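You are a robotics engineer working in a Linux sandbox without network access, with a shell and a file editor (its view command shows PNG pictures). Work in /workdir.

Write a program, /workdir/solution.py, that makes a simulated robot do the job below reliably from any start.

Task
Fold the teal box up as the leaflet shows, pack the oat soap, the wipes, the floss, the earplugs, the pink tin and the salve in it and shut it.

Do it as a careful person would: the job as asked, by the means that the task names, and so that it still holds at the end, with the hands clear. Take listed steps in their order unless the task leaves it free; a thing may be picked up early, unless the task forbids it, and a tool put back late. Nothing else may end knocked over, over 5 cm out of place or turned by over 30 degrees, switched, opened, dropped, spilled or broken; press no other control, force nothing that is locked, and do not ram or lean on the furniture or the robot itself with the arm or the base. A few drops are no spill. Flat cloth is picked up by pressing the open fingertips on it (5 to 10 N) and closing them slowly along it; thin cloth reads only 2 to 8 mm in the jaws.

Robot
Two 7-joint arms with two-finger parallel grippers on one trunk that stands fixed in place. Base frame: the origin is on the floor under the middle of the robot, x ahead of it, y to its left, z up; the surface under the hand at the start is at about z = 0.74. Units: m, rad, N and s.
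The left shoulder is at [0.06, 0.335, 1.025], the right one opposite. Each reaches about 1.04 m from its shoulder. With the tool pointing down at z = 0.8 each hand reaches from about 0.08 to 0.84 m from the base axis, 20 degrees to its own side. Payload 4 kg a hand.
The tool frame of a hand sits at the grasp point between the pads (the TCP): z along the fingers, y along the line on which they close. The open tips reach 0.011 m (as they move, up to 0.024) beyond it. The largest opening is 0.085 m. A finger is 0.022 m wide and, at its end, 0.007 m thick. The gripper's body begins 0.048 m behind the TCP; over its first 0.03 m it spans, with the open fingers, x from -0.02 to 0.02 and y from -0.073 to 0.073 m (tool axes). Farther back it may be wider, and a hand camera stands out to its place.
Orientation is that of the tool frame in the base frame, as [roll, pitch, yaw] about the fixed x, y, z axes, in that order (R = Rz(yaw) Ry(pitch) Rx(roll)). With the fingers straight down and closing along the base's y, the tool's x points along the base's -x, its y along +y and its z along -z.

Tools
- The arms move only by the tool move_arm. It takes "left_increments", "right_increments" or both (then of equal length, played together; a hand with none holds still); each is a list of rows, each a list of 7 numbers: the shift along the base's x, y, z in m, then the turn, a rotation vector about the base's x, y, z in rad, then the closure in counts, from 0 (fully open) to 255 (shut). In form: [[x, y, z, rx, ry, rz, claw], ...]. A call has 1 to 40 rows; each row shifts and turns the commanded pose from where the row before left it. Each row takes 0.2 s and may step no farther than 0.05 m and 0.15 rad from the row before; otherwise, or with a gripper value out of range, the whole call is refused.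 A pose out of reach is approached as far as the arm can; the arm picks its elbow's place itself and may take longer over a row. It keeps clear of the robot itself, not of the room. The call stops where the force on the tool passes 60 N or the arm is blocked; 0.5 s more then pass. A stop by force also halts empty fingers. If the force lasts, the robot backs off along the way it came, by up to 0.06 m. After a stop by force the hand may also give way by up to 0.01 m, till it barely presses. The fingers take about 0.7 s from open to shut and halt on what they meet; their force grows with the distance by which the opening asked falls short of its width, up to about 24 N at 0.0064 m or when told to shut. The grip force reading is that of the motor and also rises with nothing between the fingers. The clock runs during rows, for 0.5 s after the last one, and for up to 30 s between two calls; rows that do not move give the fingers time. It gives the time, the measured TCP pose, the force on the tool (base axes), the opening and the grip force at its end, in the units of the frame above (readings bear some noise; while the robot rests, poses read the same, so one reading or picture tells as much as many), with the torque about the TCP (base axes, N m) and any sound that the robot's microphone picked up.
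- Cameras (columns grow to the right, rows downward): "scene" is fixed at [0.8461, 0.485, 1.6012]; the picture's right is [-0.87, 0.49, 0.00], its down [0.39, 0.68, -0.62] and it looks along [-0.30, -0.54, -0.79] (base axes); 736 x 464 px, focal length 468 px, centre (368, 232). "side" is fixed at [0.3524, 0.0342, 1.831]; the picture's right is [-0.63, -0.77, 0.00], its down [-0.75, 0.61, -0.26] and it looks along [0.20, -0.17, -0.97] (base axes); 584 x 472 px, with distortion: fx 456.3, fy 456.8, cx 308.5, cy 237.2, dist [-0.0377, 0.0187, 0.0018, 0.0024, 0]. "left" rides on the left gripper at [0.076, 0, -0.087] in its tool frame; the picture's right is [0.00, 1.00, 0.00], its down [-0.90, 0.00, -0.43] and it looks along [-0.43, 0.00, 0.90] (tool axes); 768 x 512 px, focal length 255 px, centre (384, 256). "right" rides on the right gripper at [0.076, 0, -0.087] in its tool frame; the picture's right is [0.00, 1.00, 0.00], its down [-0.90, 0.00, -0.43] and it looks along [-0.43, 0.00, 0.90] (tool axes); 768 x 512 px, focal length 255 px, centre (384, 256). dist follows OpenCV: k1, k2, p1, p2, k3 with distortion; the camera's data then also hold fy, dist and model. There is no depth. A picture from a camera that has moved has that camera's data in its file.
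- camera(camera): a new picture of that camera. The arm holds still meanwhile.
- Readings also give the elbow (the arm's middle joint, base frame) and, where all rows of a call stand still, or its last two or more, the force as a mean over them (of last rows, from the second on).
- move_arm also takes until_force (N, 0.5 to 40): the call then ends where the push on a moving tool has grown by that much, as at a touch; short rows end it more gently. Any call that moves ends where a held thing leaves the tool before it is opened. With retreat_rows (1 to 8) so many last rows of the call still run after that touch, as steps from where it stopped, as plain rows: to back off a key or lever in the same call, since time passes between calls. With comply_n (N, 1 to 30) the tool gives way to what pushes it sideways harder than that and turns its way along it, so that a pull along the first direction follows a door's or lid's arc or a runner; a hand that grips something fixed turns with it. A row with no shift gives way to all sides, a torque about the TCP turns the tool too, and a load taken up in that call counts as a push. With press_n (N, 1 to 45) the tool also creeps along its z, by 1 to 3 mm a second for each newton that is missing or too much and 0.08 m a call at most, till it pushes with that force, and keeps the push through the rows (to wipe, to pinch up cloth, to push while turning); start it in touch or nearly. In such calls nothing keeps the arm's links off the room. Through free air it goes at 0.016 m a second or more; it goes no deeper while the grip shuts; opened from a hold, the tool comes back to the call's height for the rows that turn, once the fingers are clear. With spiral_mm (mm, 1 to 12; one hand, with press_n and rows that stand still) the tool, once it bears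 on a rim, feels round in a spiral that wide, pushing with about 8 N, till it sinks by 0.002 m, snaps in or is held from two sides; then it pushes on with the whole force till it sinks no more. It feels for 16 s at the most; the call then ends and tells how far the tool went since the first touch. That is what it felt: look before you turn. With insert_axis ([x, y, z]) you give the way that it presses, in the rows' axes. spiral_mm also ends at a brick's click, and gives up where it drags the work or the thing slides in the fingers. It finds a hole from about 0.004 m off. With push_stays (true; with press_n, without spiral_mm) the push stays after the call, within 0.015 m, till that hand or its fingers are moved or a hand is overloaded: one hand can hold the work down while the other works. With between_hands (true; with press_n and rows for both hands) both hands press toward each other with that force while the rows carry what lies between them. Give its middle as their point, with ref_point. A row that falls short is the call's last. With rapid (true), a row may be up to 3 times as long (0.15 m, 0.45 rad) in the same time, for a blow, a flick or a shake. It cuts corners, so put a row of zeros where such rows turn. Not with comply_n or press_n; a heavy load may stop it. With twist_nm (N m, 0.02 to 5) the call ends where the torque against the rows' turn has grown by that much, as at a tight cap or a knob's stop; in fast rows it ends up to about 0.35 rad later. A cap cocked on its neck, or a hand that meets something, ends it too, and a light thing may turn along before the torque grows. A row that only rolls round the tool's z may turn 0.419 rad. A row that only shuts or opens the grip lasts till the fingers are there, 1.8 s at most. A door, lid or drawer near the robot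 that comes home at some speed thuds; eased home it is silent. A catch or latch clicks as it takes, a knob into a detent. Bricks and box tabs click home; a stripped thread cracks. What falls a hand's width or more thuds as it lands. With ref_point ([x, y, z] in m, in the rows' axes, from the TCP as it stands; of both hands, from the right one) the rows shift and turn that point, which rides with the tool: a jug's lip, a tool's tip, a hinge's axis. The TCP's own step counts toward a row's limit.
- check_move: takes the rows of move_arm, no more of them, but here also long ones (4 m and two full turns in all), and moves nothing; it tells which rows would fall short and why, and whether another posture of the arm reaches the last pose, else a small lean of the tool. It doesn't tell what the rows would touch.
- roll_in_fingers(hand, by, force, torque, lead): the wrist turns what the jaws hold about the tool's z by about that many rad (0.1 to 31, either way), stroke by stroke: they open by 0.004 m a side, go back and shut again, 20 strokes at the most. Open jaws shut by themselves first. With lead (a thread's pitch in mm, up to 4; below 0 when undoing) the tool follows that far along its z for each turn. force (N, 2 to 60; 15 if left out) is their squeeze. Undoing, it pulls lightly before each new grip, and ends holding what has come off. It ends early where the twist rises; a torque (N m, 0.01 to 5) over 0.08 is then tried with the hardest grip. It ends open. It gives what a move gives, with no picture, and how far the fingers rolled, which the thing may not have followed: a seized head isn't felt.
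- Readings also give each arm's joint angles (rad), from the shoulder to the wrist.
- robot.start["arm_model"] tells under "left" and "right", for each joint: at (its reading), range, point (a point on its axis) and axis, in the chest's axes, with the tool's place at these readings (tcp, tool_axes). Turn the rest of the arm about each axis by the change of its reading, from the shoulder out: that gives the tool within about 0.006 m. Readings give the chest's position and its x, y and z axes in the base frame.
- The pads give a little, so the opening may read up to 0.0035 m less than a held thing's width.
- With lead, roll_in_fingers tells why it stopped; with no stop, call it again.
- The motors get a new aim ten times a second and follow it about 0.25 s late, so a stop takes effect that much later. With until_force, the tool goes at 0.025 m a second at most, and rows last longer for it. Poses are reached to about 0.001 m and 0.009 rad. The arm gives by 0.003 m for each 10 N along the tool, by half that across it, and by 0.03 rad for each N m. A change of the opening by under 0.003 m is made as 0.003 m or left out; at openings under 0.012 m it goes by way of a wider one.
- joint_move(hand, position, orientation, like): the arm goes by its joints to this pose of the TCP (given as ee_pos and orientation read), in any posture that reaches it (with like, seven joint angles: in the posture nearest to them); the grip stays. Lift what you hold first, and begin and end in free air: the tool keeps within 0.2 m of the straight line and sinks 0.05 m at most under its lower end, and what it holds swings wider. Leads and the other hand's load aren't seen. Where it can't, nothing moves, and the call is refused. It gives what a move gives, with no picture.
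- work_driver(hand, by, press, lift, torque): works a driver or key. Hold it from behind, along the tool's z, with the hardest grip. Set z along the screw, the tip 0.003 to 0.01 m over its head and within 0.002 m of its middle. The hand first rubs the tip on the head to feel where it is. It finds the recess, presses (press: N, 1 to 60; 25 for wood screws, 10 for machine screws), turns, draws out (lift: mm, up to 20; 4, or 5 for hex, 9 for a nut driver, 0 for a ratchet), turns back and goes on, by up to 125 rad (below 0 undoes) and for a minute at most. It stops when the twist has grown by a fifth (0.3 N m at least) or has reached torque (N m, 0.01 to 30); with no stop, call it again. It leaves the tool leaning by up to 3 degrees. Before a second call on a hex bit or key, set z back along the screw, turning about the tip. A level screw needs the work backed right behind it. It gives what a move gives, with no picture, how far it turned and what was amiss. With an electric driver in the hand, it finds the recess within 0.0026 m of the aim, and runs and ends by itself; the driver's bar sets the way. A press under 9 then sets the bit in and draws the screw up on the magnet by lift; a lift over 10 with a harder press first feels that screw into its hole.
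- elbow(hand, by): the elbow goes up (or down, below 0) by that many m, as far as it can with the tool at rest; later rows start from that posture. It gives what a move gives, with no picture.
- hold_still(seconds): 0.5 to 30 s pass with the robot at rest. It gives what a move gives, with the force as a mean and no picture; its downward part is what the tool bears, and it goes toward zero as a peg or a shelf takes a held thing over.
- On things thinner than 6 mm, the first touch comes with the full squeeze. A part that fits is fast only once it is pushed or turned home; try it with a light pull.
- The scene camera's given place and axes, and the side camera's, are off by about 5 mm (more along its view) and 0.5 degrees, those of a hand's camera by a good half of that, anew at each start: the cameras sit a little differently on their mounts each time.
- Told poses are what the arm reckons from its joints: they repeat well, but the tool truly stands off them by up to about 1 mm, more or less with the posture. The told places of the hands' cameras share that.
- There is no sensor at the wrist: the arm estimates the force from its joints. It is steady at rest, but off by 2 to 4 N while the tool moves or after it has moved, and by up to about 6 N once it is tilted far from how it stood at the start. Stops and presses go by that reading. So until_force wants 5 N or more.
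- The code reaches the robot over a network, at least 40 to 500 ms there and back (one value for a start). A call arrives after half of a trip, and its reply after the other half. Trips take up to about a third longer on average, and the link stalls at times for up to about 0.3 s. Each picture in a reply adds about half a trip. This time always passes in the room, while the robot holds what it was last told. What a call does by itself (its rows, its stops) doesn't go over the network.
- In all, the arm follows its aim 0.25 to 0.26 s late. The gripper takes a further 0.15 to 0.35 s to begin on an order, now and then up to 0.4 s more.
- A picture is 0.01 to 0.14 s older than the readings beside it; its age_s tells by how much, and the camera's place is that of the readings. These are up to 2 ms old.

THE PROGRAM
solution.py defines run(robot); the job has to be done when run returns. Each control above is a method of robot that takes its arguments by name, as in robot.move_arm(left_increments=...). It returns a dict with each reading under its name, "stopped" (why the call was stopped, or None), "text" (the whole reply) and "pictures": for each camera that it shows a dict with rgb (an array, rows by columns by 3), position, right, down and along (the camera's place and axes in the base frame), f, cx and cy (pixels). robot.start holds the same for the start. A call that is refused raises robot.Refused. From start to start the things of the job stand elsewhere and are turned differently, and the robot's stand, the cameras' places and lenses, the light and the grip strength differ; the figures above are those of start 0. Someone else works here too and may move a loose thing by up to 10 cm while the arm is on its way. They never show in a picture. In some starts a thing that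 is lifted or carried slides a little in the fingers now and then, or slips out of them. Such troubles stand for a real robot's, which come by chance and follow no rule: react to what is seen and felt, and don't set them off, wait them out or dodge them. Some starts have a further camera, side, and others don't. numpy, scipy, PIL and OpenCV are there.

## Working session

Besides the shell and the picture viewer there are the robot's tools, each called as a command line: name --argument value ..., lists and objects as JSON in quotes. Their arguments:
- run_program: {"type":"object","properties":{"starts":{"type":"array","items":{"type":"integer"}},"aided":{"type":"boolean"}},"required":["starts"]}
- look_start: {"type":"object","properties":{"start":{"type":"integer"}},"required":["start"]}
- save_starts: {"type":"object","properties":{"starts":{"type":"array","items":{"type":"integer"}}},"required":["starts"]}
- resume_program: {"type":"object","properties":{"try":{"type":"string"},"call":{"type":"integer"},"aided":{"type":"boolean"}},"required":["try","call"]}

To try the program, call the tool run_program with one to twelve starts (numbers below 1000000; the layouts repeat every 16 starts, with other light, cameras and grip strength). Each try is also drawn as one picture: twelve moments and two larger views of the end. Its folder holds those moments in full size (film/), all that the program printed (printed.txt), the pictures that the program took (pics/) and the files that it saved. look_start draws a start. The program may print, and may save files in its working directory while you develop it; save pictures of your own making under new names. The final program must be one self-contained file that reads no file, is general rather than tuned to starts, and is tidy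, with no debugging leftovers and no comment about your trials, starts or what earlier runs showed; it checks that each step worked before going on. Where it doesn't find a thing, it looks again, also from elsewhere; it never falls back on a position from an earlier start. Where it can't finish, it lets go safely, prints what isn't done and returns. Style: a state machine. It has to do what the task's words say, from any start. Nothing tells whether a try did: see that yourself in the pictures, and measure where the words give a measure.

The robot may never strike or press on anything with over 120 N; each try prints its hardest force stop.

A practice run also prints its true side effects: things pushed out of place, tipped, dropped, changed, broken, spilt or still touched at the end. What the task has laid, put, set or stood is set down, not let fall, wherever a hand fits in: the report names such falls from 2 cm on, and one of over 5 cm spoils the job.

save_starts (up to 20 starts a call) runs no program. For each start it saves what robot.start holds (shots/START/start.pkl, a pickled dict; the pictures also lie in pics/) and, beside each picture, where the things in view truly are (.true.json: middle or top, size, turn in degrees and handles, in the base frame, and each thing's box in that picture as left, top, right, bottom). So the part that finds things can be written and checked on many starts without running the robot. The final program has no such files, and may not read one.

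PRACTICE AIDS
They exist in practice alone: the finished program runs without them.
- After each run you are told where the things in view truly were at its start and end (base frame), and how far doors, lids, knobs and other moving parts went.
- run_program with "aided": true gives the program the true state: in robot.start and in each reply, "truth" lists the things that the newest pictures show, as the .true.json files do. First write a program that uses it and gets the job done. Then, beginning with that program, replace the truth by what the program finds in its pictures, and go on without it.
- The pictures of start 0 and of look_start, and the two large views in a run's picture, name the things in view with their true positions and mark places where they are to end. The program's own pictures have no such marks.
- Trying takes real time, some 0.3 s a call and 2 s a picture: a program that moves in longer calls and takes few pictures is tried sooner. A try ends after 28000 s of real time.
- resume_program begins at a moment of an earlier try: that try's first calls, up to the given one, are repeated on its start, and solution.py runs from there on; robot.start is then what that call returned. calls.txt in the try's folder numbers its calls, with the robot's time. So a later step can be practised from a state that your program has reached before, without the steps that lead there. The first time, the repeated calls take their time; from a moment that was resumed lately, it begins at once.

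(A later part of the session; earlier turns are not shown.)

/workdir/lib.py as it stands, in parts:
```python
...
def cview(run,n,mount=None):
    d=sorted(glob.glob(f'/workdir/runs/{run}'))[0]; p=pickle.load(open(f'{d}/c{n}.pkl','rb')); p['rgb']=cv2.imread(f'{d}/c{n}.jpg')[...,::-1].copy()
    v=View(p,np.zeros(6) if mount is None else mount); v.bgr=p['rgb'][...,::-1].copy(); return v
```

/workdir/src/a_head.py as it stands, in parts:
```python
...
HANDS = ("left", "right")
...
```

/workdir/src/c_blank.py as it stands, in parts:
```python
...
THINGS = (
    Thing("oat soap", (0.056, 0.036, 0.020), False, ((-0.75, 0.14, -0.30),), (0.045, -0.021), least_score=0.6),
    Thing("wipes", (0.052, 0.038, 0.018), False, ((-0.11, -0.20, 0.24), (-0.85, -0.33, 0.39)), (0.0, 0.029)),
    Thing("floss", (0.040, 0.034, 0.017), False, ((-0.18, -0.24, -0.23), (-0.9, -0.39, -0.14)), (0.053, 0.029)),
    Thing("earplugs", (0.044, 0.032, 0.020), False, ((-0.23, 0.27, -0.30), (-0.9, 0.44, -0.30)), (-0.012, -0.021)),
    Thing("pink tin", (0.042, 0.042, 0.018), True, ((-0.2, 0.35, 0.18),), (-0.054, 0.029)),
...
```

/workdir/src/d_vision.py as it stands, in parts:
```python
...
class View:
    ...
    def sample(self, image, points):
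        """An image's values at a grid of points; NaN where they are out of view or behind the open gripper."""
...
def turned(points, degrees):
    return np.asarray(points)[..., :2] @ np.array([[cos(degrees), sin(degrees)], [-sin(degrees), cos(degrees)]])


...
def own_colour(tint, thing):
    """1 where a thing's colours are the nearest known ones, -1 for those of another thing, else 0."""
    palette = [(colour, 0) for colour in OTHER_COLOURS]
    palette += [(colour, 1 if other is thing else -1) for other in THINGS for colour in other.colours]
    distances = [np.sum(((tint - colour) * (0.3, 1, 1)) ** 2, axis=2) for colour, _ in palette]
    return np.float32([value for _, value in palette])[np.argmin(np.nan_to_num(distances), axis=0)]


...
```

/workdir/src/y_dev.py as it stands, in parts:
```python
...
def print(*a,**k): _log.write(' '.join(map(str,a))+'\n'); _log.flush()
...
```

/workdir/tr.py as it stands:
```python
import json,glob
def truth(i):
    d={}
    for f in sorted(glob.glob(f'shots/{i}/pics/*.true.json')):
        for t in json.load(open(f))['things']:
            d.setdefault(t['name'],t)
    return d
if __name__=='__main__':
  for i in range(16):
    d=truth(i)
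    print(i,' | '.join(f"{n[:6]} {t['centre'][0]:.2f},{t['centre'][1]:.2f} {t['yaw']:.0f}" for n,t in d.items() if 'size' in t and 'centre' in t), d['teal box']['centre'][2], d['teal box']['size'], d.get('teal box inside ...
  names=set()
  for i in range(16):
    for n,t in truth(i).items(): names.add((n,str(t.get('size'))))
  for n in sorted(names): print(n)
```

run_program --starts '[21,44,22,23,25,26,27,31]' --aided true

```text
start 21: the program ran to its end; ended at 609 s after 317 calls; force stops 0; side effects: none; picture: runs/049_start21/film.png
truly, at the start (base frame, m): teal box middle [0.551, 0.186, 0.741], turned -165.0 degrees; oat soap middle [0.438, 0.423, 0.75], turned 141.0 degrees; teal box inside top [0.552, 0.184, 0.743], turned -165.0 degrees; wipes middle [0.747, 0.287, 0.749], turned -126.0 degrees; floss middle [0.602, 0.544, 0.748], turned 107.0 degrees; earplugs middle [0.473, -0.194, 0.75], turned 179.0 degrees; pink tin middle [0.718, -0.153, 0.749], turned 168.0 degrees; salve middle [0.591, -0.409, 0.749], turned 70.0 degrees; teal box right lid wing middle [0.499, -0.039, 0.741], turned to 0.0 degrees (shut 90.0, open 0.0); teal box right back ear middle [0.463, 0.057, 0.741], turned to 0.0 degrees (shut 90.0, open 0.0); teal box inner wall middle [0.511, 0.343, 0.741], turned to -0.0 degrees (shut 90.0, open 0.0); teal box wall top middle [0.518, 0.315, 0.741], turned to -0.0 degrees (shut 90.0, open 0.0); teal box front wall middle [0.525, 0.286, 0.741], turned to -0.0 degrees (shut 90.0, open 0.0); teal box right front ear middle [0.411, 0.256, 0.741], turned to -0.0 degrees (shut 90.0, open 0.0); teal box left front ear middle [0.64, 0.315, 0.741], turned to -0.0 degrees (shut 90.0, open 0.0); teal box right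 side middle [0.437, 0.156, 0.741], turned to -0.0 degrees (shut 90.0, open 0.0)
truly, at the end (base frame, m): teal box middle [0.537, 0.099, 0.741], turned -177.0 degrees; oat soap middle [0.491, 0.122, 0.753], turned -178.0 degrees; teal box inside top [0.538, 0.097, 0.743], turned -177.0 degrees; wipes middle [0.54, 0.066, 0.752], turned -177.0 degrees; floss middle [0.485, 0.067, 0.751], turned -176.0 degrees; earplugs middle [0.547, 0.12, 0.753], turned -177.0 degrees; pink tin middle [0.592, 0.065, 0.752], turned 170.0 degrees; salve middle [0.594, 0.121, 0.752], turned 71.0 degrees; teal box wall top middle [0.534, 0.172, 0.794], turned to 90.8 degrees (shut 90.0, open 0.0); teal box front wall middle [0.533, 0.175, 0.768], turned to 89.5 degrees (shut 90.0, open 0.0); teal box right front ear middle [0.472, 0.169, 0.767], turned to 89.6 degrees (shut 90.0, open 0.0); teal box inner wall middle [0.534, 0.168, 0.768], turned to 88.5 degrees (shut 90.0, open 0.0); teal box lid flap middle [0.534, 0.164, 0.77], turned to 86.5 degrees (shut 90.0, open 0.0); teal box left front ear middle [0.595, 0.175, 0.767], turned to 89.6 degrees (shut 90.0, open 0.0); teal box back wall middle [0.542, 0.021, 0.768], turned to 87.7 degrees (shut 90.0, open 0.0); teal box right back ear middle [0.48, 0.022, 0.767], turned to 89.5 degrees (shut 90.0, open 0.0)
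truly, parts that move: teal box right lid wing turns from 90 (shut) to 0 (open) degrees: 0 at the start, 0 to 172 on the way, 89.4 at the end; teal box right back ear turns from 90 (shut) to 0 (open) degrees: 0 at the start, -31.9 to 172 on the way, 89.5 at the end; teal box inner wall turns from 90 (shut) to 0 (open) degrees: -0 at the start, -0 to 139.6 on the way, 88.5 at the end; teal box wall top turns from 90 (shut) to 0 (open) degrees: -0 at the start, -0.3 to 92.8 on the way, 90.8 at the end; teal box front wall turns from 90 (shut) to 0 (open) degrees: -0 at the start, -0.1 to 90.7 on the way, 89.5 at the end; teal box right front ear turns from 90 (shut) to 0 (open) degrees: -0 at the start, -31.9 to 169.3 on the way, 89.6 at the end; teal box left front ear turns from 90 (shut) to 0 (open) degrees: -0 at the start, -28.2 to 171.3 on the way, 89.6 at the end; teal box right side turns from 90 (shut) to 0 (open) degrees: -0 at the start, -0 to 149.2 on the way, 91.2 at the end

start 44: the program ran to its end; ended at 753 s after 363 calls; force stops 0; side effects: none; picture: runs/049_start44/film.png
truly, at the start (base frame, m): teal box middle [0.643, -0.008, 0.741], turned 173.0 degrees; oat soap middle [0.465, 0.29, 0.75], turned 62.0 degrees; teal box inside top [0.643, -0.01, 0.743], turned 173.0 degrees; wipes middle [0.645, 0.392, 0.749], turned -54.0 degrees; floss middle [0.507, 0.183, 0.748], turned 122.0 degrees; earplugs middle [0.546, -0.378, 0.75], turned 7.0 degrees; pink tin middle [0.828, -0.143, 0.749], turned 23.0 degrees; salve middle [0.651, -0.381, 0.749], turned -78.0 degrees; teal box right front ear middle [0.539, 0.108, 0.741], turned to -0.0 degrees (shut 90.0, open 0.0); teal box inner wall middle [0.664, 0.153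, 0.741], turned to -0.0 degrees (shut 90.0, open 0.0); teal box wall top middle [0.66, 0.124, 0.741], turned to -0.0 degrees (shut 90.0, open 0.0); teal box front wall middle [0.656, 0.094, 0.741], turned to -0.0 degrees (shut 90.0, open 0.0); teal box right side middle [0.526, 0.007, 0.741], turned to 0.0 degrees (shut 90.0, open 0.0); teal box right lid wing middle [0.511, -0.198, 0.741], turned to 0.0 degrees (shut 90.0, open 0.0); teal box lid middle [0.618, -0.208, 0.741], turned to 0.0 degrees (shut 90.0, open 0.0); teal box right back ear middle [0.513, -0.095, 0.741], turned to 0.0 degrees (shut 90.0, open 0.0)
truly, at the end (base frame, m): teal box middle [0.53, 0.084, 0.741], turned 180.0 degrees; oat soap middle [0.487, 0.107, 0.753], turned -3.0 degrees; teal box inside top [0.53, 0.082, 0.743], turned 180.0 degrees; wipes middle [0.527, 0.05, 0.752], turned -2.0 degrees; floss middle [0.475, 0.054, 0.751], turned 179.0 degrees; earplugs middle [0.542, 0.105, 0.753], turned 0.0 degrees; pink tin middle [0.585, 0.046, 0.752], turned 1.0 degrees; teal box wall top middle [0.53, 0.157, 0.794], turned to 90.9 degrees (shut 90.0, open 0.0); teal box front wall middle [0.53, 0.16, 0.768], turned to 89.5 degrees (shut 90.0, open 0.0); teal box right front ear middle [0.468, 0.157, 0.767], turned to 89.6 degrees (shut 90.0, open 0.0); teal box inner wall middle [0.53, 0.153, 0.768], turned to 88.4 degrees (shut 90.0, open 0.0); teal box lid flap middle [0.53, 0.149, 0.769], turned to 86.2 degrees (shut 90.0, open 0.0); teal box left front ear middle [0.592, 0.157, 0.767], turned to 89.6 degrees (shut 90.0, open 0.0); teal box back wall middle [0.529, 0.006, 0.768], turned to 87.7 degrees (shut 90.0, open 0.0); teal box right back ear middle [0.468, 0.01, 0.767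], turned to 89.5 degrees (shut 90.0, open 0.0); teal box lid middle [0.53, 0.077, 0.793], turned to 93.5 degrees (shut 90.0, open 0.0)
truly, parts that move: teal box right front ear turns from 90 (shut) to 0 (open) degrees: -0 at the start, -32.1 to 170.6 on the way, 89.6 at the end; teal box inner wall turns from 90 (shut) to 0 (open) degrees: -0 at the start, -0 to 140.3 on the way, 88.4 at the end; teal box wall top turns from 90 (shut) to 0 (open) degrees: -0 at the start, -0.5 to 93.3 on the way, 90.9 at the end; teal box front wall turns from 90 (shut) to 0 (open) degrees: -0 at the start, -0.1 to 90.6 on the way, 89.5 at the end; teal box right side turns from 90 (shut) to 0 (open) degrees: 0 at the start, 0 to 149.3 on the way, 91.1 at the end; teal box right lid wing turns from 90 (shut) to 0 (open) degrees: 0 at the start, 0 to 172 on the way, 89.4 at the end; teal box lid turns from 90 (shut) to 0 (open) degrees: 0 at the start, -0.2 to 93.5 on the way, 93.5 at the end; teal box right back ear turns from 90 (shut) to 0 (open) degrees: 0 at the start, -32 to 172 on the way, 89.5 at the end

start 22: the program ran to its end; ended at 698 s after 330 calls; force stops 0; side effects: none; picture: runs/049_start22/film.png
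truly, at the start (base frame, m): teal box middle [0.551, 0.095, 0.741], turned -175.0 degrees; oat soap middle [0.517, 0.387, 0.75], turned 80.0 degrees; teal box inside top [0.552, 0.094, 0.743], turned -175.0 degrees; wipes middle [0.439, 0.405, 0.749], turned -79.0 degrees; floss middle [0.674, 0.506, 0.748], turned 134.0 degrees; earplugs middle [0.732, -0.172, 0.75], turned -146.0 degrees; pink tin middle [0.446, -0.336, 0.749], turned 17.0 degrees; salve middle [0.616, -0.322, 0.749], turned -49.0 degrees; teal box inner wall middle [0.538, 0.257, 0.741], turned to -0.0 degrees (shut 90.0, open 0.0); teal box wall top middle [0.54, 0.228, 0.741], turned to -0.0 degrees (shut 90.0, open 0.0); teal box front wall middle [0.543, 0.198, 0.741], turned to -0.0 degrees (shut 90.0, open 0.0); teal box right front ear middle [0.425, 0.188, 0.741], turned to -0.0 degrees (shut 90.0, open 0.0); teal box right lid wing middle [0.462, -0.117, 0.741], turned to 0.0 degrees (shut 90.0, open 0.0); teal box right side middle [0.434, 0.085, 0.741], turned to 0.0 degrees (shut 90.0, open 0.0); teal box left front ear middle [0.66, 0.208, 0.741], turned to -0.0 degrees (shut 90.0, open 0.0); teal box right back ear middle [0.442, -0.017, 0.741], turned to 0.0 degrees (shut 90.0, open 0.0)
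truly, at the end (base frame, m): teal box middle [0.474, 0.087, 0.741], turned -179.0 degrees; oat soap middle [0.427, 0.112, 0.753], turned 0.0 degrees; teal box inside top [0.474, 0.086, 0.743], turned -179.0 degrees; wipes middle [0.474, 0.053, 0.752], turned 0.0 degrees; floss middle [0.423, 0.057, 0.751], turned -179.0 degrees; earplugs middle [0.487, 0.108, 0.753], turned -179.0 degrees; pink tin middle [0.529, 0.052, 0.752], turned 18.0 degrees; salve middle [0.531, 0.108, 0.752], turned -48.0 degrees; teal box wall top middle [0.473, 0.161, 0.794], turned to 91.1 degrees (shut 90.0, open 0.0); teal box front wall middle [0.472, 0.164, 0.768], turned to 89.5 degrees (shut 90.0, open 0.0); teal box right front ear middle [0.411, 0.159, 0.767], turned to 89.6 degrees (shut 90.0, open 0.0); teal box inner wall middle [0.473, 0.157, 0.768], turned to 88.3 degrees (shut 90.0, open 0.0); teal box lid flap middle [0.473, 0.153, 0.77], turned to 86.2 degrees (shut 90.0, open 0.0); teal box left front ear middle [0.534, 0.162, 0.767], turned to 89.6 degrees (shut 90.0, open 0.0); teal box back wall middle [0.476, 0.01, 0.768], turned to 87.7 degrees (shut 90.0, open 0.0); teal box right back ear middle [0.414, 0.013, 0.767], turned to 89.5 degrees (shut 90.0, open 0.0)
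truly, parts that move: teal box inner wall turns from 90 (shut) to 0 (open) degrees: -0 at the start, -0 to 140.2 on the way, 88.3 at the end; teal box wall top turns from 90 (shut) to 0 (open) degrees: -0 at the start, -0.1 to 93.6 on the way, 91.1 at the end; teal box front wall turns from 90 (shut) to 0 (open) degrees: -0 at the start, -0.1 to 90.6 on the way, 89.5 at the end; teal box right front ear turns from 90 (shut) to 0 (open) degrees: -0 at the start, -31.8 to 171.1 on the way, 89.6 at the end; teal box right lid wing turns from 90 (shut) to 0 (open) degrees: 0 at the start, 0 to 172 on the way, 89.4 at the end; teal box right side turns from 90 (shut) to 0 (open) degrees: 0 at the start, 0 to 149.2 on the way, 91.1 at the end; teal box left front ear turns from 90 (shut) to 0 (open) degrees: -0 at the start, -29.9 to 171.7 on the way, 89.6 at the end; teal box right back ear turns from 90 (shut) to 0 (open) degrees: 0 at the start, -31.8 to 172 on the way, 89.5 at the end

start 23: the program ran to its end; ended at 693 s after 352 calls; force stops 0; side effects: none; picture: runs/049_start23/film.png
truly, at the start (base frame, m): teal box middle [0.54, 0.004, 0.741], turned 159.0 degrees; oat soap middle [0.552, 0.424, 0.75], turned 107.0 degrees; teal box inside top [0.539, 0.003, 0.743], turned 159.0 degrees; wipes middle [0.537, 0.268, 0.749], turned -50.0 degrees; floss middle [0.604, 0.349, 0.748], turned 76.0 degrees; earplugs middle [0.568, -0.413, 0.75], turned -106.0 degrees; pink tin middle [0.596, -0.323, 0.749], turned 158.0 degrees; salve middle [0.715, -0.18, 0.749], turned -9.0 degrees; teal box lid middle [0.469, -0.184, 0.741], turned to 0.0 degrees (shut 90.0, open 0.0); teal box left lid wing middle [0.568, -0.225, 0.741],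 turned to 0.0 degrees (shut 90.0, open 0.0); teal box lid flap middle [0.436, -0.272, 0.741], turned to 0.0 degrees (shut 90.0, open 0.0); teal box back wall middle [0.503, -0.092, 0.741], turned to -0.0 degrees (shut 90.0, open 0.0); teal box left back ear middle [0.614, -0.133, 0.741], turned to 0.0 degrees (shut 90.0, open 0.0); teal box right front ear middle [0.465, 0.142, 0.741], turned to -0.0 degrees (shut 90.0, open 0.0); teal box right lid wing middle [0.367, -0.149, 0.741], turned to 0.0 degrees (shut 90.0, open 0.0); teal box right side middle [0.429, 0.046, 0.741], turned to 0.0 degrees (shut 90.0, open 0.0)
truly, at the end (base frame, m): teal box middle [0.536, 0.078, 0.741], turned 178.0 degrees; oat soap middle [0.492, 0.105, 0.753], turned 175.0 degrees; teal box inside top [0.536, 0.076, 0.743], turned 178.0 degrees; wipes middle [0.534, 0.045, 0.752], turned -3.0 degrees; floss middle [0.482, 0.052, 0.751], turned -2.0 degrees; earplugs middle [0.551, 0.098, 0.753], turned 178.0 degrees; pink tin middle [0.589, 0.037, 0.752], turned 163.0 degrees; salve middle [0.595, 0.094, 0.752], turned -9.0 degrees; teal box wall top middle [0.538, 0.151, 0.795], turned to 90.3 degrees (shut 90.0, open 0.0); teal box front wall middle [0.538, 0.154, 0.768], turned to 89.5 degrees (shut 90.0, open 0.0); teal box right front ear middle [0.476, 0.153, 0.768], turned to 89.6 degrees (shut 90.0, open 0.0); teal box inner wall middle [0.538, 0.147, 0.768], turned to 89.2 degrees (shut 90.0, open 0.0); teal box lid flap middle [0.538, 0.143, 0.77], turned to 86.1 degrees (shut 90.0, open 0.0); teal box left front ear middle [0.6, 0.149, 0.768], turned to 89.6 degrees (shut 90.0, open 0.0); teal box back wall middle [0.533, 0.0, 0.768], turned to 87.7 degrees (shut 90.0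, open 0.0); teal box right back ear middle [0.471, 0.006, 0.768], turned to 89.5 degrees (shut 90.0, open 0.0)
truly, parts that move: teal box lid turns from 90 (shut) to 0 (open) degrees: 0 at the start, -0.2 to 93.3 on the way, 93.3 at the end; teal box left lid wing turns from 90 (shut) to 0 (open) degrees: 0 at the start, 0 to 172 on the way, 88.8 at the end; teal box lid flap turns from 90 (shut) to 0 (open) degrees: 0 at the start, 0 to 100.2 on the way, 86.1 at the end; teal box back wall turns from 90 (shut) to 0 (open) degrees: -0 at the start, -0.2 to 90.5 on the way, 87.7 at the end; teal box left back ear turns from 90 (shut) to 0 (open) degrees: 0 at the start, -28.7 to 172 on the way, 89.5 at the end; teal box right front ear turns from 90 (shut) to 0 (open) degrees: -0 at the start, -32.9 to 171 on the way, 89.6 at the end; teal box right lid wing turns from 90 (shut) to 0 (open) degrees: 0 at the start, 0 to 172 on the way, 88.6 at the end; teal box right side turns from 90 (shut) to 0 (open) degrees: 0 at the start, 0 to 149.5 on the way, 90.4 at the end

start 25: the program ran to its end; ended at 327 s after 197 calls; force stops 0; side effects: none; picture: runs/049_start25/film.png
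truly, at the start (base frame, m): teal box middle [0.572, 0.12, 0.741], turned 168.0 degrees; oat soap middle [0.447, 0.343, 0.75], turned 69.0 degrees; teal box inside top [0.571, 0.119, 0.743], turned 168.0 degrees; wipes middle [0.558, 0.38, 0.749], turned 175.0 degrees; floss middle [0.748, 0.289, 0.748], turned -9.0 degrees; earplugs middle [0.571, -0.299, 0.75], turned -171.0 degrees; pink tin middle [0.731, -0.069, 0.749], turned 136.0 degrees; salve middle [0.641, -0.203, 0.749], turned 77.0 degrees; teal box lid flap middle [0.509, -0.168, 0.741], turned to 0.0 degrees (shut 90.0, open 0.0); teal box lid middle [0.529, -0.076, 0.741], turned to 0.0 degrees (shut 90.0, open 0.0); teal box left lid wing middle [0.633, -0.102, 0.741], turned to 0.0 degrees (shut 90.0, open 0.0); teal box right front ear middle [0.478, 0.246, 0.741], turned to -0.0 degrees (shut 90.0, open 0.0); teal box right lid wing middle [0.423, -0.057, 0.741], turned to 0.0 degrees (shut 90.0, open 0.0); teal box back wall middle [0.55, 0.019, 0.741], turned to -0.0 degrees (shut 90.0, open 0.0); teal box inner wall middle [0.606, 0.279, 0.741], turned to -0.0 degrees (shut 90.0, open 0.0); teal box wall top middle [0.6, 0.251, 0.741], turned to -0.0 degrees (shut 90.0, open 0.0)
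truly, at the end (base frame, m): teal box middle [0.536, 0.087, 0.741], turned 178.0 degrees; oat soap middle [0.447, 0.343, 0.75], turned 69.0 degrees; teal box inside top [0.536, 0.085, 0.743], turned 178.0 degrees; wipes middle [0.56, 0.41, 0.749], turned 175.0 degrees; floss middle [0.748, 0.289, 0.748], turned -9.0 degrees; earplugs middle [0.624, -0.299, 0.75], turned -171.0 degrees; pink tin middle [0.694, -0.364, 0.749], turned 141.0 degrees; salve middle [0.558, -0.37, 0.749], turned 77.0 degrees; teal box left back ear middle [0.611, 0.011, 0.778], turned to 89.4 degrees (shut 90.0, open 0.0); teal box right back ear middle [0.457, 0.016, 0.778], turned to 89.4 degrees (shut 90.0, open 0.0); teal box right front ear middle [0.462, 0.164, 0.778], turned to 87.2 degrees (shut 90.0, open 0.0); teal box left front ear middle [0.616, 0.158, 0.778], turned to 88.1 degrees (shut 90.0, open 0.0); teal box left side middle [0.64, 0.083, 0.765], turned to 63.3 degrees (shut 90.0, open 0.0); teal box right side middle [0.433, 0.09, 0.766], turned to 64.5 degrees (shut 90.0, open 0.0); teal box inner wall middle [0.541, 0.249, 0.742], turned to 0.1 degrees (shut 90.0, open 0.0); teal box back wall middle [0.533, -0.017, 0.742], turned to 0.0 degrees (shut 90.0, open 0.0)
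truly, parts that move: teal box lid flap turns from 90 (shut) to 0 (open) degrees: 0 at the start, 0 to 0 on the way, 0 at the end; teal box lid turns from 90 (shut) to 0 (open) degrees: 0 at the start, -0.1 to 0 on the way, -0 at the end; teal box left lid wing turns from 90 (shut) to 0 (open) degrees: 0 at the start, 0 to 0 on the way, 0 at the end; teal box right front ear turns from 90 (shut) to 0 (open) degrees: -0 at the start, -33.9 to 169.1 on the way, 87.2 at the end; teal box right lid wing turns from 90 (shut) to 0 (open) degrees: 0 at the start, 0 to 0.1 on the way, 0.1 at the end; teal box back wall turns from 90 (shut) to 0 (open) degrees: -0 at the start, -0 to 0.2 on the way, 0 at the end; teal box inner wall turns from 90 (shut) to 0 (open) degrees: -0 at the start, -0 to 0.2 on the way, 0.1 at the end; teal box wall top turns from 90 (shut) to 0 (open) degrees: -0 at the start, -0.2 to -0 on the way, -0.1 at the end

start 26: the program ran to its end; ended at 751 s after 350 calls; force stops 0; side effects: none; picture: runs/049_start26/film.png
truly, at the start (base frame, m): teal box middle [0.582, 0.05, 0.741], turned -171.0 degrees; oat soap middle [0.499, 0.412, 0.75], turned 177.0 degrees; teal box inside top [0.582, 0.048, 0.743], turned -171.0 degrees; wipes middle [0.428, 0.265, 0.749], turned -118.0 degrees; floss middle [0.622, 0.295, 0.748], turned -176.0 degrees; earplugs middle [0.566, -0.316, 0.75], turned 106.0 degrees; pink tin middle [0.751, -0.264, 0.749], turned -148.0 degrees; salve middle [0.455, -0.344, 0.749], turned 165.0 degrees; teal box right lid wing middle [0.509, -0.169, 0.741], turned to 0.0 degrees (shut 90.0, open 0.0); teal box lid middle [0.614, -0.149, 0.741], turned to 0.0 degrees (shut 90.0, open 0.0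); teal box lid flap middle [0.629, -0.241, 0.741], turned to 0.0 degrees (shut 90.0, open 0.0); teal box right back ear middle [0.482, -0.07, 0.741], turned to 0.0 degrees (shut 90.0, open 0.0); teal box back wall middle [0.598, -0.052, 0.741], turned to -0.0 degrees (shut 90.0, open 0.0); teal box right front ear middle [0.449, 0.132, 0.741], turned to -0.0 degrees (shut 90.0, open 0.0); teal box left lid wing middle [0.721, -0.134, 0.741], turned to 0.0 degrees (shut 90.0, open 0.0); teal box right side middle [0.465, 0.031, 0.741], turned to 0.0 degrees (shut 90.0, open 0.0)
truly, at the end (base frame, m): teal box middle [0.474, 0.084, 0.741], turned -179.0 degrees; oat soap middle [0.43, 0.107, 0.753], turned 179.0 degrees; teal box inside top [0.474, 0.083, 0.743], turned -179.0 degrees; wipes middle [0.477, 0.05, 0.752], turned -180.0 degrees; floss middle [0.421, 0.053, 0.751], turned -179.0 degrees; earplugs middle [0.488, 0.104, 0.753], turned -179.0 degrees; pink tin middle [0.53, 0.049, 0.752], turned -150.0 degrees; salve middle [0.529, 0.106, 0.752], turned 164.0 degrees; teal box wall top middle [0.473, 0.158, 0.794], turned to 90.8 degrees (shut 90.0, open 0.0); teal box front wall middle [0.473, 0.161, 0.768], turned to 89.5 degrees (shut 90.0, open 0.0); teal box right front ear middle [0.411, 0.157, 0.767], turned to 89.6 degrees (shut 90.0, open 0.0); teal box inner wall middle [0.473, 0.154, 0.768], turned to 88.6 degrees (shut 90.0, open 0.0); teal box lid flap middle [0.473, 0.15, 0.77], turned to 86.2 degrees (shut 90.0, open 0.0); teal box left front ear middle [0.534, 0.159, 0.767], turned to 89.6 degrees (shut 90.0, open 0.0); teal box back wall middle [0.475, 0.007, 0.768], turned to 87.7 degrees (shut 90.0, open 0.0); teal box right back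 ear middle [0.413, 0.01, 0.767], turned to 89.5 degrees (shut 90.0, open 0.0)
truly, parts that move: teal box right lid wing turns from 90 (shut) to 0 (open) degrees: 0 at the start, 0 to 172 on the way, 89.4 at the end; teal box lid turns from 90 (shut) to 0 (open) degrees: 0 at the start, -0.2 to 93.3 on the way, 93.3 at the end; teal box lid flap turns from 90 (shut) to 0 (open) degrees: 0 at the start, 0 to 101.2 on the way, 86.2 at the end; teal box right back ear turns from 90 (shut) to 0 (open) degrees: 0 at the start, -31.7 to 172 on the way, 89.5 at the end; teal box back wall turns from 90 (shut) to 0 (open) degrees: -0 at the start, -0.1 to 90.5 on the way, 87.7 at the end; teal box right front ear turns from 90 (shut) to 0 (open) degrees: -0 at the start, -31.7 to 171.8 on the way, 89.6 at the end; teal box left lid wing turns from 90 (shut) to 0 (open) degrees: 0 at the start, 0 to 172 on the way, 89.8 at the end; teal box right side turns from 90 (shut) to 0 (open) degrees: 0 at the start, 0 to 149.2 on the way, 91.2 at the end

start 27: the program ran to its end; ended at 563 s after 287 calls; force stops 0; side effects: none; picture: runs/049_start27/film.png
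truly, at the start (base frame, m): teal box middle [0.553, 0.138, 0.741], turned 169.0 degrees; oat soap middle [0.579, 0.385, 0.75], turned -61.0 degrees; teal box inside top [0.553, 0.137, 0.743], turned 169.0 degrees; wipes middle [0.684, 0.425, 0.749], turned 105.0 degrees; floss middle [0.486, 0.482, 0.748], turned 98.0 degrees; earplugs middle [0.718, -0.15, 0.75], turned -82.0 degrees; pink tin middle [0.72, -0.292, 0.749], turned 131.0 degrees; salve middle [0.711, -0.382, 0.749], turned -178.0 degrees; teal box inner wall middle [0.585, 0.298, 0.741], turned to -0.0 degrees (shut 90.0, open 0.0); teal box lid middle [0.514, -0.059, 0.741], turned to 0.0 degrees (shut 90.0, open 0.0); teal box wall top middle [0.579, 0.269, 0.741], turned to -0.0 degrees (shut 90.0, open 0.0); teal box lid flap middle [0.496, -0.151, 0.741], turned to 0.0 degrees (shut 90.0, open 0.0); teal box left lid wing middle [0.619, -0.083, 0.741], turned to 0.0 degrees (shut 90.0, open 0.0); teal box right front ear middle [0.458, 0.262, 0.741], turned to -0.0 degrees (shut 90.0, open 0.0); teal box front wall middle [0.573, 0.24, 0.741], turned to -0.0 degrees (shut 90.0, open 0.0); teal box back wall middle [0.533, 0.037, 0.741], turned to -0.0 degrees (shut 90.0, open 0.0)
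truly, at the end (base frame, m): teal box middle [0.528, 0.092, 0.741], turned 178.0 degrees; oat soap middle [0.483, 0.111, 0.753], turned -2.0 degrees; teal box inside top [0.528, 0.09, 0.743], turned 178.0 degrees; wipes middle [0.525, 0.057, 0.752], turned 177.0 degrees; floss middle [0.486, 0.482, 0.748], turned 98.0 degrees; earplugs middle [0.541, 0.111, 0.753], turned -2.0 degrees; pink tin middle [0.583, 0.059, 0.752], turned 132.0 degrees; teal box wall top middle [0.53, 0.165, 0.794], turned to 91.4 degrees (shut 90.0, open 0.0); teal box front wall middle [0.53, 0.168, 0.768], turned to 89.5 degrees (shut 90.0, open 0.0); teal box right front ear middle [0.469, 0.167, 0.768], turned to 89.6 degrees (shut 90.0, open 0.0); teal box inner wall middle [0.53, 0.161, 0.768], turned to 88.1 degrees (shut 90.0, open 0.0); teal box lid flap middle [0.53, 0.157, 0.77], turned to 86.1 degrees (shut 90.0, open 0.0); teal box left front ear middle [0.592, 0.163, 0.768], turned to 89.6 degrees (shut 90.0, open 0.0); teal box back wall middle [0.525, 0.014, 0.768], turned to 87.7 degrees (shut 90.0, open 0.0); teal box right back ear middle [0.464, 0.02, 0.768], turned to 89.5 degrees (shut 90.0, open 0.0); teal box lid middle [0.528, 0.084, 0.793], turned to 93.4 degrees (shut 90.0, open 0.0)
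truly, parts that move: teal box inner wall turns from 90 (shut) to 0 (open) degrees: -0 at the start, -0 to 139.8 on the way, 88.1 at the end; teal box lid turns from 90 (shut) to 0 (open) degrees: 0 at the start, -0.2 to 93.4 on the way, 93.4 at the end; teal box wall top turns from 90 (shut) to 0 (open) degrees: -0 at the start, -0.2 to 93.9 on the way, 91.4 at the end; teal box lid flap turns from 90 (shut) to 0 (open) degrees: 0 at the start, 0 to 101.3 on the way, 86.1 at the end; teal box left lid wing turns from 90 (shut) to 0 (open) degrees: 0 at the start, 0 to 172 on the way, 89.2 at the end; teal box right front ear turns from 90 (shut) to 0 (open) degrees: -0 at the start, -32 to 171.3 on the way, 89.6 at the end; teal box front wall turns from 90 (shut) to 0 (open) degrees: -0 at the start, -0.1 to 90.7 on the way, 89.5 at the end; teal box back wall turns from 90 (shut) to 0 (open) degrees: -0 at the start, -0.1 to 90.5 on the way, 87.7 at the end

start 31: the program ran to its end; ended at 668 s after 337 calls; force stops 0; side effects: none; picture: runs/049_start31/film.png
truly, at the start (base frame, m): teal box middle [0.474, 0.047, 0.741], turned 142.0 degrees; oat soap middle [0.424, 0.371, 0.75], turned -177.0 degrees; teal box inside top [0.473, 0.046, 0.743], turned 142.0 degrees; wipes middle [0.668, 0.333, 0.749], turned -123.0 degrees; floss middle [0.515, 0.462, 0.748], turned -120.0 degrees; earplugs middle [0.477, -0.381, 0.75], turned -57.0 degrees; pink tin middle [0.563, -0.269, 0.749], turned -12.0 degrees; salve middle [0.654, -0.117, 0.749], turned 70.0 degrees; teal box left back ear middle [0.504, -0.106, 0.741], turned to 0.0 degrees (shut 90.0, open 0.0); teal box left lid wing middle [0.432, -0.18, 0.741], turned to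 0.0 degrees (shut 90.0, open 0.0); teal box left side middle [0.567, -0.025, 0.741], turned to -0.0 degrees (shut 90.0, open 0.0); teal box lid middle [0.35, -0.111, 0.741], turned to -0.0 degrees (shut 90.0, open 0.0); teal box back wall middle [0.41, -0.034, 0.741], turned to -0.0 degrees (shut 90.0, open 0.0); teal box right front ear middle [0.444, 0.201, 0.741], turned to -0.0 degrees (shut 90.0, open 0.0); teal box lid flap middle [0.292, -0.185, 0.741], turned to 0.0 degrees (shut 90.0, open 0.0); teal box inner wall middle [0.574, 0.175, 0.741], turned to -0.0 degrees (shut 90.0, open 0.0)
truly, at the end (base frame, m): teal box middle [0.518, 0.083, 0.741], turned 178.0 degrees; oat soap middle [0.475, 0.108, 0.753], turned 176.0 degrees; teal box inside top [0.518, 0.081, 0.743], turned 178.0 degrees; wipes middle [0.515, 0.049, 0.752], turned 176.0 degrees; floss middle [0.466, 0.055, 0.751], turned 178.0 degrees; earplugs middle [0.532, 0.103, 0.753], turned -2.0 degrees; pink tin middle [0.572, 0.045, 0.752], turned -10.0 degrees; salve middle [0.577, 0.101, 0.752], turned 73.0 degrees; teal box wall top middle [0.521, 0.156, 0.794], turned to 91.5 degrees (shut 90.0, open 0.0); teal box front wall middle [0.521, 0.16, 0.768], turned to 89.5 degrees (shut 90.0, open 0.0); teal box right front ear middle [0.459, 0.159, 0.768], turned to 89.6 degrees (shut 90.0, open 0.0); teal box inner wall middle [0.521, 0.152, 0.768], turned to 87.8 degrees (shut 90.0, open 0.0); teal box lid flap middle [0.52, 0.148, 0.77], turned to 86.4 degrees (shut 90.0, open 0.0); teal box left front ear middle [0.582, 0.154, 0.768], turned to 89.6 degrees (shut 90.0, open 0.0); teal box back wall middle [0.515, 0.005, 0.768], turned to 87.7 degrees (shut 90.0, open 0.0); teal box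 right back ear middle [0.453, 0.012, 0.768], turned to 89.5 degrees (shut 90.0, open 0.0)
truly, parts that move: teal box left back ear turns from 90 (shut) to 0 (open) degrees: 0 at the start, -30.2 to 172 on the way, 89.5 at the end; teal box left lid wing turns from 90 (shut) to 0 (open) degrees: 0 at the start, 0 to 172 on the way, 89.2 at the end; teal box left side turns from 90 (shut) to 0 (open) degrees: -0 at the start, -0 to 148.7 on the way, 90.8 at the end; teal box lid turns from 90 (shut) to 0 (open) degrees: -0 at the start, -0.1 to 93.3 on the way, 93.3 at the end; teal box back wall turns from 90 (shut) to 0 (open) degrees: -0 at the start, -0.1 to 90.5 on the way, 87.7 at the end; teal box right front ear turns from 90 (shut) to 0 (open) degrees: -0 at the start, -30.4 to 171.1 on the way, 89.6 at the end; teal box lid flap turns from 90 (shut) to 0 (open) degrees: 0 at the start, 0 to 105.4 on the way, 86.4 at the end; teal box inner wall turns from 90 (shut) to 0 (open) degrees: -0 at the start, -0 to 140.1 on the way, 87.8 at the end
```

```bash
cd /workdir; ./sm
```

```text
#### runs/049_start21
  shut@296 The box is folded, packed and shut.
   END 317 608 (537,099) -177 bw=88 fw=90 iw=88 lfe=90 lf=86 rbe=90 rfe=90 wt=91
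#### runs/049_start22
  pack@206  >> JUMP 212 oat soap [0.536 0.411 0.75] [0.565 0.489 0.75] 81.0 80.0 tilt 0 d [0.1 0.68]
  shut@309 The box is folded, packed and shut.
   END 330 697 (474,087) -179 bw=88 fw=90 iw=88 lfe=90 lf=86 rbe=90 rfe=90 wt=91
#### runs/049_start23
  make_room@36  >> JUMP 42 pink tin [0.596 -0.323 0.749] [0.646 -0.346 0.749] 158.0 162.0 tilt 0 d [0.59 0.08]
  shut@331 The box is folded, packed and shut.
   END 352 693 (536,078) 178 bw=88 fw=90 iw=89 lfe=90 lf=86 rbe=90 rfe=90 wt=90
#### runs/049_start25
  make_room@36  >> JUMP 47 pink tin [0.73 -0.071 0.749] [0.724 -0.129 0.749] 137.0 142.0 tilt 0 d [0.52 0.06]
  make_room@36  >> 47 stopped in row 9 (right hand): the held thing left the tool; the commanded pose is now the measured one
  make_room@36 ! a hand did not get where it was sent: stopped in row 9 (right hand): the held thing left the tool; the commanded pose is now the measured one
  front_wall@156 ! the box has moved
  front_wall@166 ! the box has moved
  front_wall@176 ! the box has moved
  front_wall@186 ! the box has moved
  front_wall@186 Not done: raise the front wall, roll it over the ears and lock its tabs, and what comes after that.
   END 197 327 (536,087) 178 lbe=89 lfe=88 ls=63 rbe=89 rfe=87 rs=64
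#### runs/049_start26
  shut@329 The box is folded, packed and shut.
   END 350 749 (474,084) -179 bw=88 fw=90 iw=89 lfe=90 lf=86 rbe=90 rfe=90 wt=91
#### runs/049_start27
  shut@266 The box is folded, packed and shut.
   END 287 563 (528,092) 178 bw=88 fw=90 iw=88 lfe=90 l=93 lf=86 rbe=90 rfe=90 wt=91
#### runs/049_start31
  make_room@22  >> JUMP 28 salve [0.654 -0.117 0.749] [0.596 -0.197 0.749] 70.0 73.0 tilt 0 d [0.48 0.12]
  shut@316 The box is folded, packed and shut.
   END 337 667 (518,083) 178 bw=88 fw=90 iw=88 lfe=90 lf=86 rbe=90 rfe=90 wt=92
#### runs/049_start44
  make_room@8  >> JUMP 14 oat soap [0.465 0.29 0.75] [0.462 0.238 0.75] 62.0 60.0 tilt 0 d [0.08 0.54]
  front_wall@135  >> 165 stopped in row 3 (left hand): the held thing left the tool; the commanded pose is now the measured one
  pack@281  >> JUMP 292 pink tin [0.828 -0.142 0.749] [0.813 -0.164 0.749] 24.0 0.0 tilt 0 d [0.58 0.06]
  pack@281  >> 292 stopped in row 5 (right hand): the held thing left the tool; the commanded pose is now the measured one
  pack@281 ! a hand did not get where it was sent: stopped in row 5 (right hand): the held thing left the tool; the commanded pose is now the measured one
  shut@342 The box is folded, packed and shut.
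   END 363 752 (53,084) 180 bw=88 fw=90 iw=88 lfe=90 l=94 lf=86 rbe=90 rfe=90 wt=91
```

```bash
cd /workdir; ./ll 049 > /tmp/l; awk '/049_start27/,/049_start31/' /tmp/l | grep 'see floss\|== pack\|locate_walls' | cut -c1-110;  awk '/049_start25/,/049_start26/' /tmp/l | awk '/== front_wall call 156/,/call 166/' | cut -c1-100; awk '/049_start44/,0' /tmp/l | grep -B4 -A3 '>> 165' | cut -c1-120; grep -h "# see" /tmp/l | awk '{n=$3; for(i=1;i<=NF;i++) if($i=="sc") print n,$(i+1)}' | sort -k1,1 -k2,2n | awk '{a[$1]=a[$1]" "$2; c[$1]++} END{for(k in a){n=split(a[k],v," "); print k,n,v[1],v[2],v[3],v[int(n/10)+1],v[int(n/2)],v[n]}}'; grep -c None /tmp/l
```

```text
 177 locate_walls:4 l e[1 -1 1] F[0 -1 0] g85 (527,089) 178 fw=90 iw=87 lfe=90 rbe=87 rfe=90 rlw=88 rs=91 wt=9
 185 locate_walls:4 l e[0 0 -1] F[0 0 0] g85 (527,089) 178 llw=89 lf=50 rbe=89 rfe=90 rlw=88 rs=91 wt=92
== pack call 186 t 364 (527,089) 178 llw=89 lf=50 rbe=89 rfe=90 rlw=88 rs=91 wt=92
 201 locate_walls:4 l e[1 2 -1] F[0 -1 1] g85 (527,089) 178 llw=89 lf=50 rbe=89 rfe=90 rlw=88 rs=91 wt=92
== pack call 202 t 392 (527,089) 178 llw=89 lf=50 rbe=89 rfe=90 rlw=88 rs=91 wt=92
 217 locate_walls:4 l e[0 0 -1] F[0 0 0] g85 (528,089) 178 llw=89 lf=50 rbe=89 rfe=90 rlw=88 rs=91 wt=92
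 # see floss [0.4931 0.1092 0.7515] 90 0.017 sc 0.80 err [7. -373. 4.] tilt 0
== pack call 218 t 423 (528,089) 178 llw=89 lf=50 rbe=89 rfe=90 rlw=88 rs=91 wt=92
 233 locate_walls:4 r e[1 1 0] F[1 3 -1] g85 (528,089) 178 bw=32 fw=90 iw=87 rbe=89 rfe=90 rlw=88 rs=91 wt=92
== pack call 234 t 455 (528,089) 178 bw=32 fw=90 iw=87 rbe=89 rfe=90 rlw=88 rs=91 wt=92
 249 locate_walls:4 r e[0 -2 0] F[1 0 0] g85 (528,089) 178 fw=90 iw=87 lfe=90 rbe=89 rfe=90 rlw=88 rs=91 wt=92
== pack call 250 t 485 (528,089) 178 fw=90 iw=87 lfe=90 rbe=89 rfe=90 rlw=88 rs=91 wt=92
 265 locate_walls:4 r e[0 1 0] F[2 1 0] g85 (528,089) 178 bw=32 fw=90 iw=87 rbe=89 rfe=90 rlw=88 rs=91 wt=92
 # see floss [0.4922 0.1105 0.7515] 90 0.017 sc 0.81 err [6. -372. 4.] tilt 0
== pack call 266 t 517 (528,089) 178 bw=32 fw=90 iw=87 rbe=89 rfe=90 rlw=88 rs=91 wt=92
 268 locate_walls:4 l e[1 1 -1] F[-1 0 -1] g85 (528,089) 178 llw=89 lf=50 rbe=89 rfe=90 rlw=88 rs=91 wt=92
== front_wall call 156 t 271 (537,088) 178 lbe=89 lfe=88 ls=63 rbe=89 rfe=87 rs=64
 # fit 2 [0.5386 0.088 178.2723] 1.0 err [-1.6 -0.] 0.3
 160 hold:3 r e[-1 0 0] F[-2 -1 1] g0 (537,088) 178 lbe=89 lfe=88 ls=63 rbe=89 rfe=87 rs=64
 161 hold:4 r e[0 1 -3] F[-4 -1 35] g0 (537,088) 178 lbe=89 lfe=88 ls=63 rbe=89 rfe=87 rs=64
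 # fit 1 [0.5442 0.0854 176.8712] 0.41 err [-7.3 2.3] -1.1
While about to raise the front wall, roll it over the ears and lock its tabs: the box has moved
== front_wall call 166 t 287 (537,087) 178 lbe=89 lfe=88 ls=63 rbe=89 rfe=87 rs=64
 161 roll_inner_wall:10 l e[0 1 -1] F[-2 -1 2] g0 (53,079) 180 fw=38 iw=33 lbe=89 lfe=88 rbe=89 rs=92
 162 roll_inner_wall:11 l e[0 1 0] F[-1 -2 5] g40 (53,079) 180 fw=86 iw=82 lbe=89 lfe=90 ls=92 rbe=89 wt=10
 163 roll_inner_wall:12 l e[0 2 2] F[1 0 7] g36 (53,079) 180 fw=85 iw=122 lbe=89 lfe=90 rbe=89 rfe=90 wt=12
 164 roll_inner_wall:13 l e[0 2 0] F[-2 1 3] g29 (53,079) 180 fw=90 iw=140 lbe=89 lfe=90 rbe=89 rfe=90 wt=10
 >> 165 move_arm stopped in row 3 (left hand): the held thing left the tool; the commanded pose is now the measured one
 166 lock_inner_wall:7 l e[0 0 2] F[2 -5 6] g17 (53,081) -180 fw=91 iw=130 lbe=88 lfe=90 rbe=88 rfe=90 wt=37
 167 lock_inner_wall:8 l e[0 -2 2] F[2 -6 20] g11 (53,081) -180 fw=91 iw=124 lbe=88 lfe=90 rbe=88 rfe=90 wt=52
 168 lock_inner_wall:10 r e[1 0 0] F[-1 1 2] g79 (53,081) -180 fw=90 iw=122 lbe=89 lfe=90 rbe=89 rfe=90 wt=58
oat 62 0.67 0.72 0.76 0.81 0.97 1.02
wipes 54 1.14 1.21 1.27 1.31 1.48 1.50
salve 30 0.85 0.93 0.96 1.03 1.38 1.50
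floss 44 0.80 0.81 0.83 0.97 1.01 1.39
earplugs 41 1.09 1.11 1.14 1.24 1.39 1.48
pink 45 1.26 1.36 1.36 1.37 1.43 1.50
5
```

```bash
cd /workdir && cat > ds.py <<'E'
from lib import *
import re
def dataset(pattern):
    out=[]
    for run in sorted(glob.glob('runs/'+pattern)):
        L=open(run+'/log.txt').read().split('\n'); lastn=0; M={h:np.zeros(6) for h in HANDS}
        for i,l in enumerate(L):
            m=re.match(r'  (\d+) (\w+):\d+ ([lr]) ',l)
            if m: lastn,lastf,lasth=int(m[1]),m[2],m[3]
            if '# fit' in l and l.count('[')==4:
                a=re.findall(r'\[([^\]]*)\]',l); M=dict(zip(HANDS,[np.array(x.split(),float)/1e3 for x in a[2:]]))
            m=re.match(r'  # see ([a-z ]+) \[([^\]]*)\] (\d+) (\S+) sc (\S+) err \[([^\]]*)\]',l)
            if m:
                place=np.array(m[2].split(),float); err=np.array(m[6].split(),float)/1e3
                if np.abs(err).max()>.005: continue
                nx=next((re.match(r'  (\d+) (\w+):(\d+) ([lr]) ',k) for k in L[i+1:] if re.match(r'  \d+ \w+:',k)),None)
                if lastf=='locate_walls' and '# see' in L[i-1] or '# fit 1 z' in L[i-1]: kind,ns,h='box',[lastn+1],lasth
                elif nx and nx[2]=='pick' and nx[3]=='8': kind,ns,h='look',[int(nx[1])-3,int(nx[1])-1],nx[4]
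                elif nx and nx[2]=='pick' and nx[3]=='14': kind,ns,h='hover',[int(nx[1])-1],nx[4]
                else: continue
                if all(glob.glob(f'{run}/c{n}.jpg') for n in ns):
                    out.append(dict(run=run[5:],thing=next(t for t in THINGS if t.name==m[1]),place=place,yaw=int(m[3]),score=float(m[5]),kind=kind,ns=ns,mount=M['left' if h=='l' else 'right']))
    return out
def face(d,v,pad=0.012):
    t=d['thing']; u,w=np.meshgrid(np.arange(-.04,.04,.0008),np.arange(-.03,.03,.0008))
    xy=d['place'][:2]+turned(np.dstack([u,w]),d['yaw']); P=np.dstack([xy,np.full(u.shape,d['place'][2]+t.size[2]/2)])
    inside=(np.hypot(u,w)<t.size[0]/2-.003) if t.round else (abs(u)<t.size[0]/2-.003)&(abs(w)<t.size[1]/2-.003)
    return P,inside
E
cat > t4.py <<'E'
from ds import *
D=dataset('049_*'); rows=[]
for t in THINGS:
    ims=[]
    for kind in ('look','hover','box'):
        S=sorted([d for d in D if d['thing'] is t and d['kind']==kind],key=lambda d:d['score']); S=S[:3]+S[-1:]
        for d in S:
            v=cview(d['run'],d['ns'][0],d['mount']); P,ins=face(d,v); T=v.sample(v.tint,P)[ins]
            im=np.nan_to_num(v.sample(v.bgr.astype(np.float32),P)).astype(np.uint8); cv2.putText(im,f"{d['score']:.2f}",(0,10),0,.35,(0,0,255),1); ims.append(im)
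            c=own_colour(T[None],t)
            if d is S[0] or d is S[-1]: print(t.name,kind,d['score'],np.nanmedian(T,axis=0).round(2),'own',(c>0).mean().round(2),'other',(c<0).mean().round(2))
    rows.append(np.hstack(ims))
cv2.imwrite('v/a.png',np.vstack(rows))
E
python3 t4.py
```

```text
oat soap look 0.8 [ 0.2  -0.08  0.09] own 0.0 other 0.25
oat soap look 0.96 [-0.3   0.04 -0.09] own 0.34 other 0.0
oat soap hover 0.67 [ 0.2  -0.04  0.03] own 0.02 other 0.11
oat soap hover 0.92 [-0.09  0.01 -0.05] own 0.21 other 0.0
oat soap box 0.96 [ 0.09 -0.03  0.02] own 0.0 other 0.0
oat soap box 1.02 [ 0.04 -0.   -0.02] own 0.07 other 0.0
wipes look 1.27 [ 0.05 -0.11  0.16] own 0.52 other 0.0
wipes look 1.4 [-0.07 -0.17  0.23] own 0.98 other 0.0
wipes hover 1.14 [ 0.17 -0.1   0.19] own 0.62 other 0.0
wipes hover 1.41 [-0.2  -0.2   0.23] own 1.0 other 0.0
wipes box 1.42 [-0.09 -0.17  0.22] own 0.83 other 0.0
wipes box 1.5 [-0.06 -0.18  0.24] own 1.0 other 0.0
floss look 1.19 [-0.08 -0.15 -0.06] own 0.41 other 0.0
floss look 1.39 [-0.25 -0.22 -0.17] own 0.94 other 0.0
floss hover 0.85 [ 0.1  -0.06  0.08] own 0.04 other 0.0
floss hover 1.36 [-0.42 -0.25 -0.24] own 0.96 other 0.0
floss box 0.83 [ 0.21 -0.09  0.07] own 0.0 other 0.3
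floss box 1.04 [-0.01 -0.14 -0.03] own 0.11 other 0.0
earplugs look 1.09 [-0.16  0.15 -0.05] own 0.33 other 0.04
earplugs look 1.36 [-0.35  0.26 -0.26] own 0.93 other 0.03
earplugs hover 1.14 [-0.22  0.19 -0.12] own 0.52 other 0.04
earplugs hover 1.4 [-0.35  0.23 -0.26] own 0.92 other 0.03
earplugs box 1.39 [-0.4   0.28 -0.32] own 0.95 other 0.03
earplugs box 1.48 [-0.47  0.29 -0.35] own 0.95 other 0.05
pink tin look 1.36 [-0.34  0.39  0.2 ] own 1.0 other 0.0
pink tin look 1.47 [-0.26  0.36  0.19] own 1.0 other 0.0
pink tin hover 1.26 [-0.18  0.22  0.15] own 0.76 other 0.0
pink tin hover 1.45 [-0.51  0.4   0.18] own 1.0 other 0.0
pink tin box 1.5 [-0.34  0.36  0.19] own 1.0 other 0.0
pink tin box 1.5 [-0.33  0.37  0.19] own 1.0 other 0.0
salve look 0.85 [-0.25  0.11 -0.51] own 0.27 other 0.73
salve look 1.48 [-0.49  0.14 -1.  ] own 1.0 other 0.0
salve hover 0.93 [-0.3   0.12 -0.59] own 0.51 other 0.49
salve hover 1.39 [-0.53  0.14 -0.95] own 1.0 other 0.0
salve box 1.5 [-0.64  0.14 -1.08] own 1.0 other 0.0
salve box 1.5 [-0.6   0.14 -1.11] own 1.0 other 0.0
```

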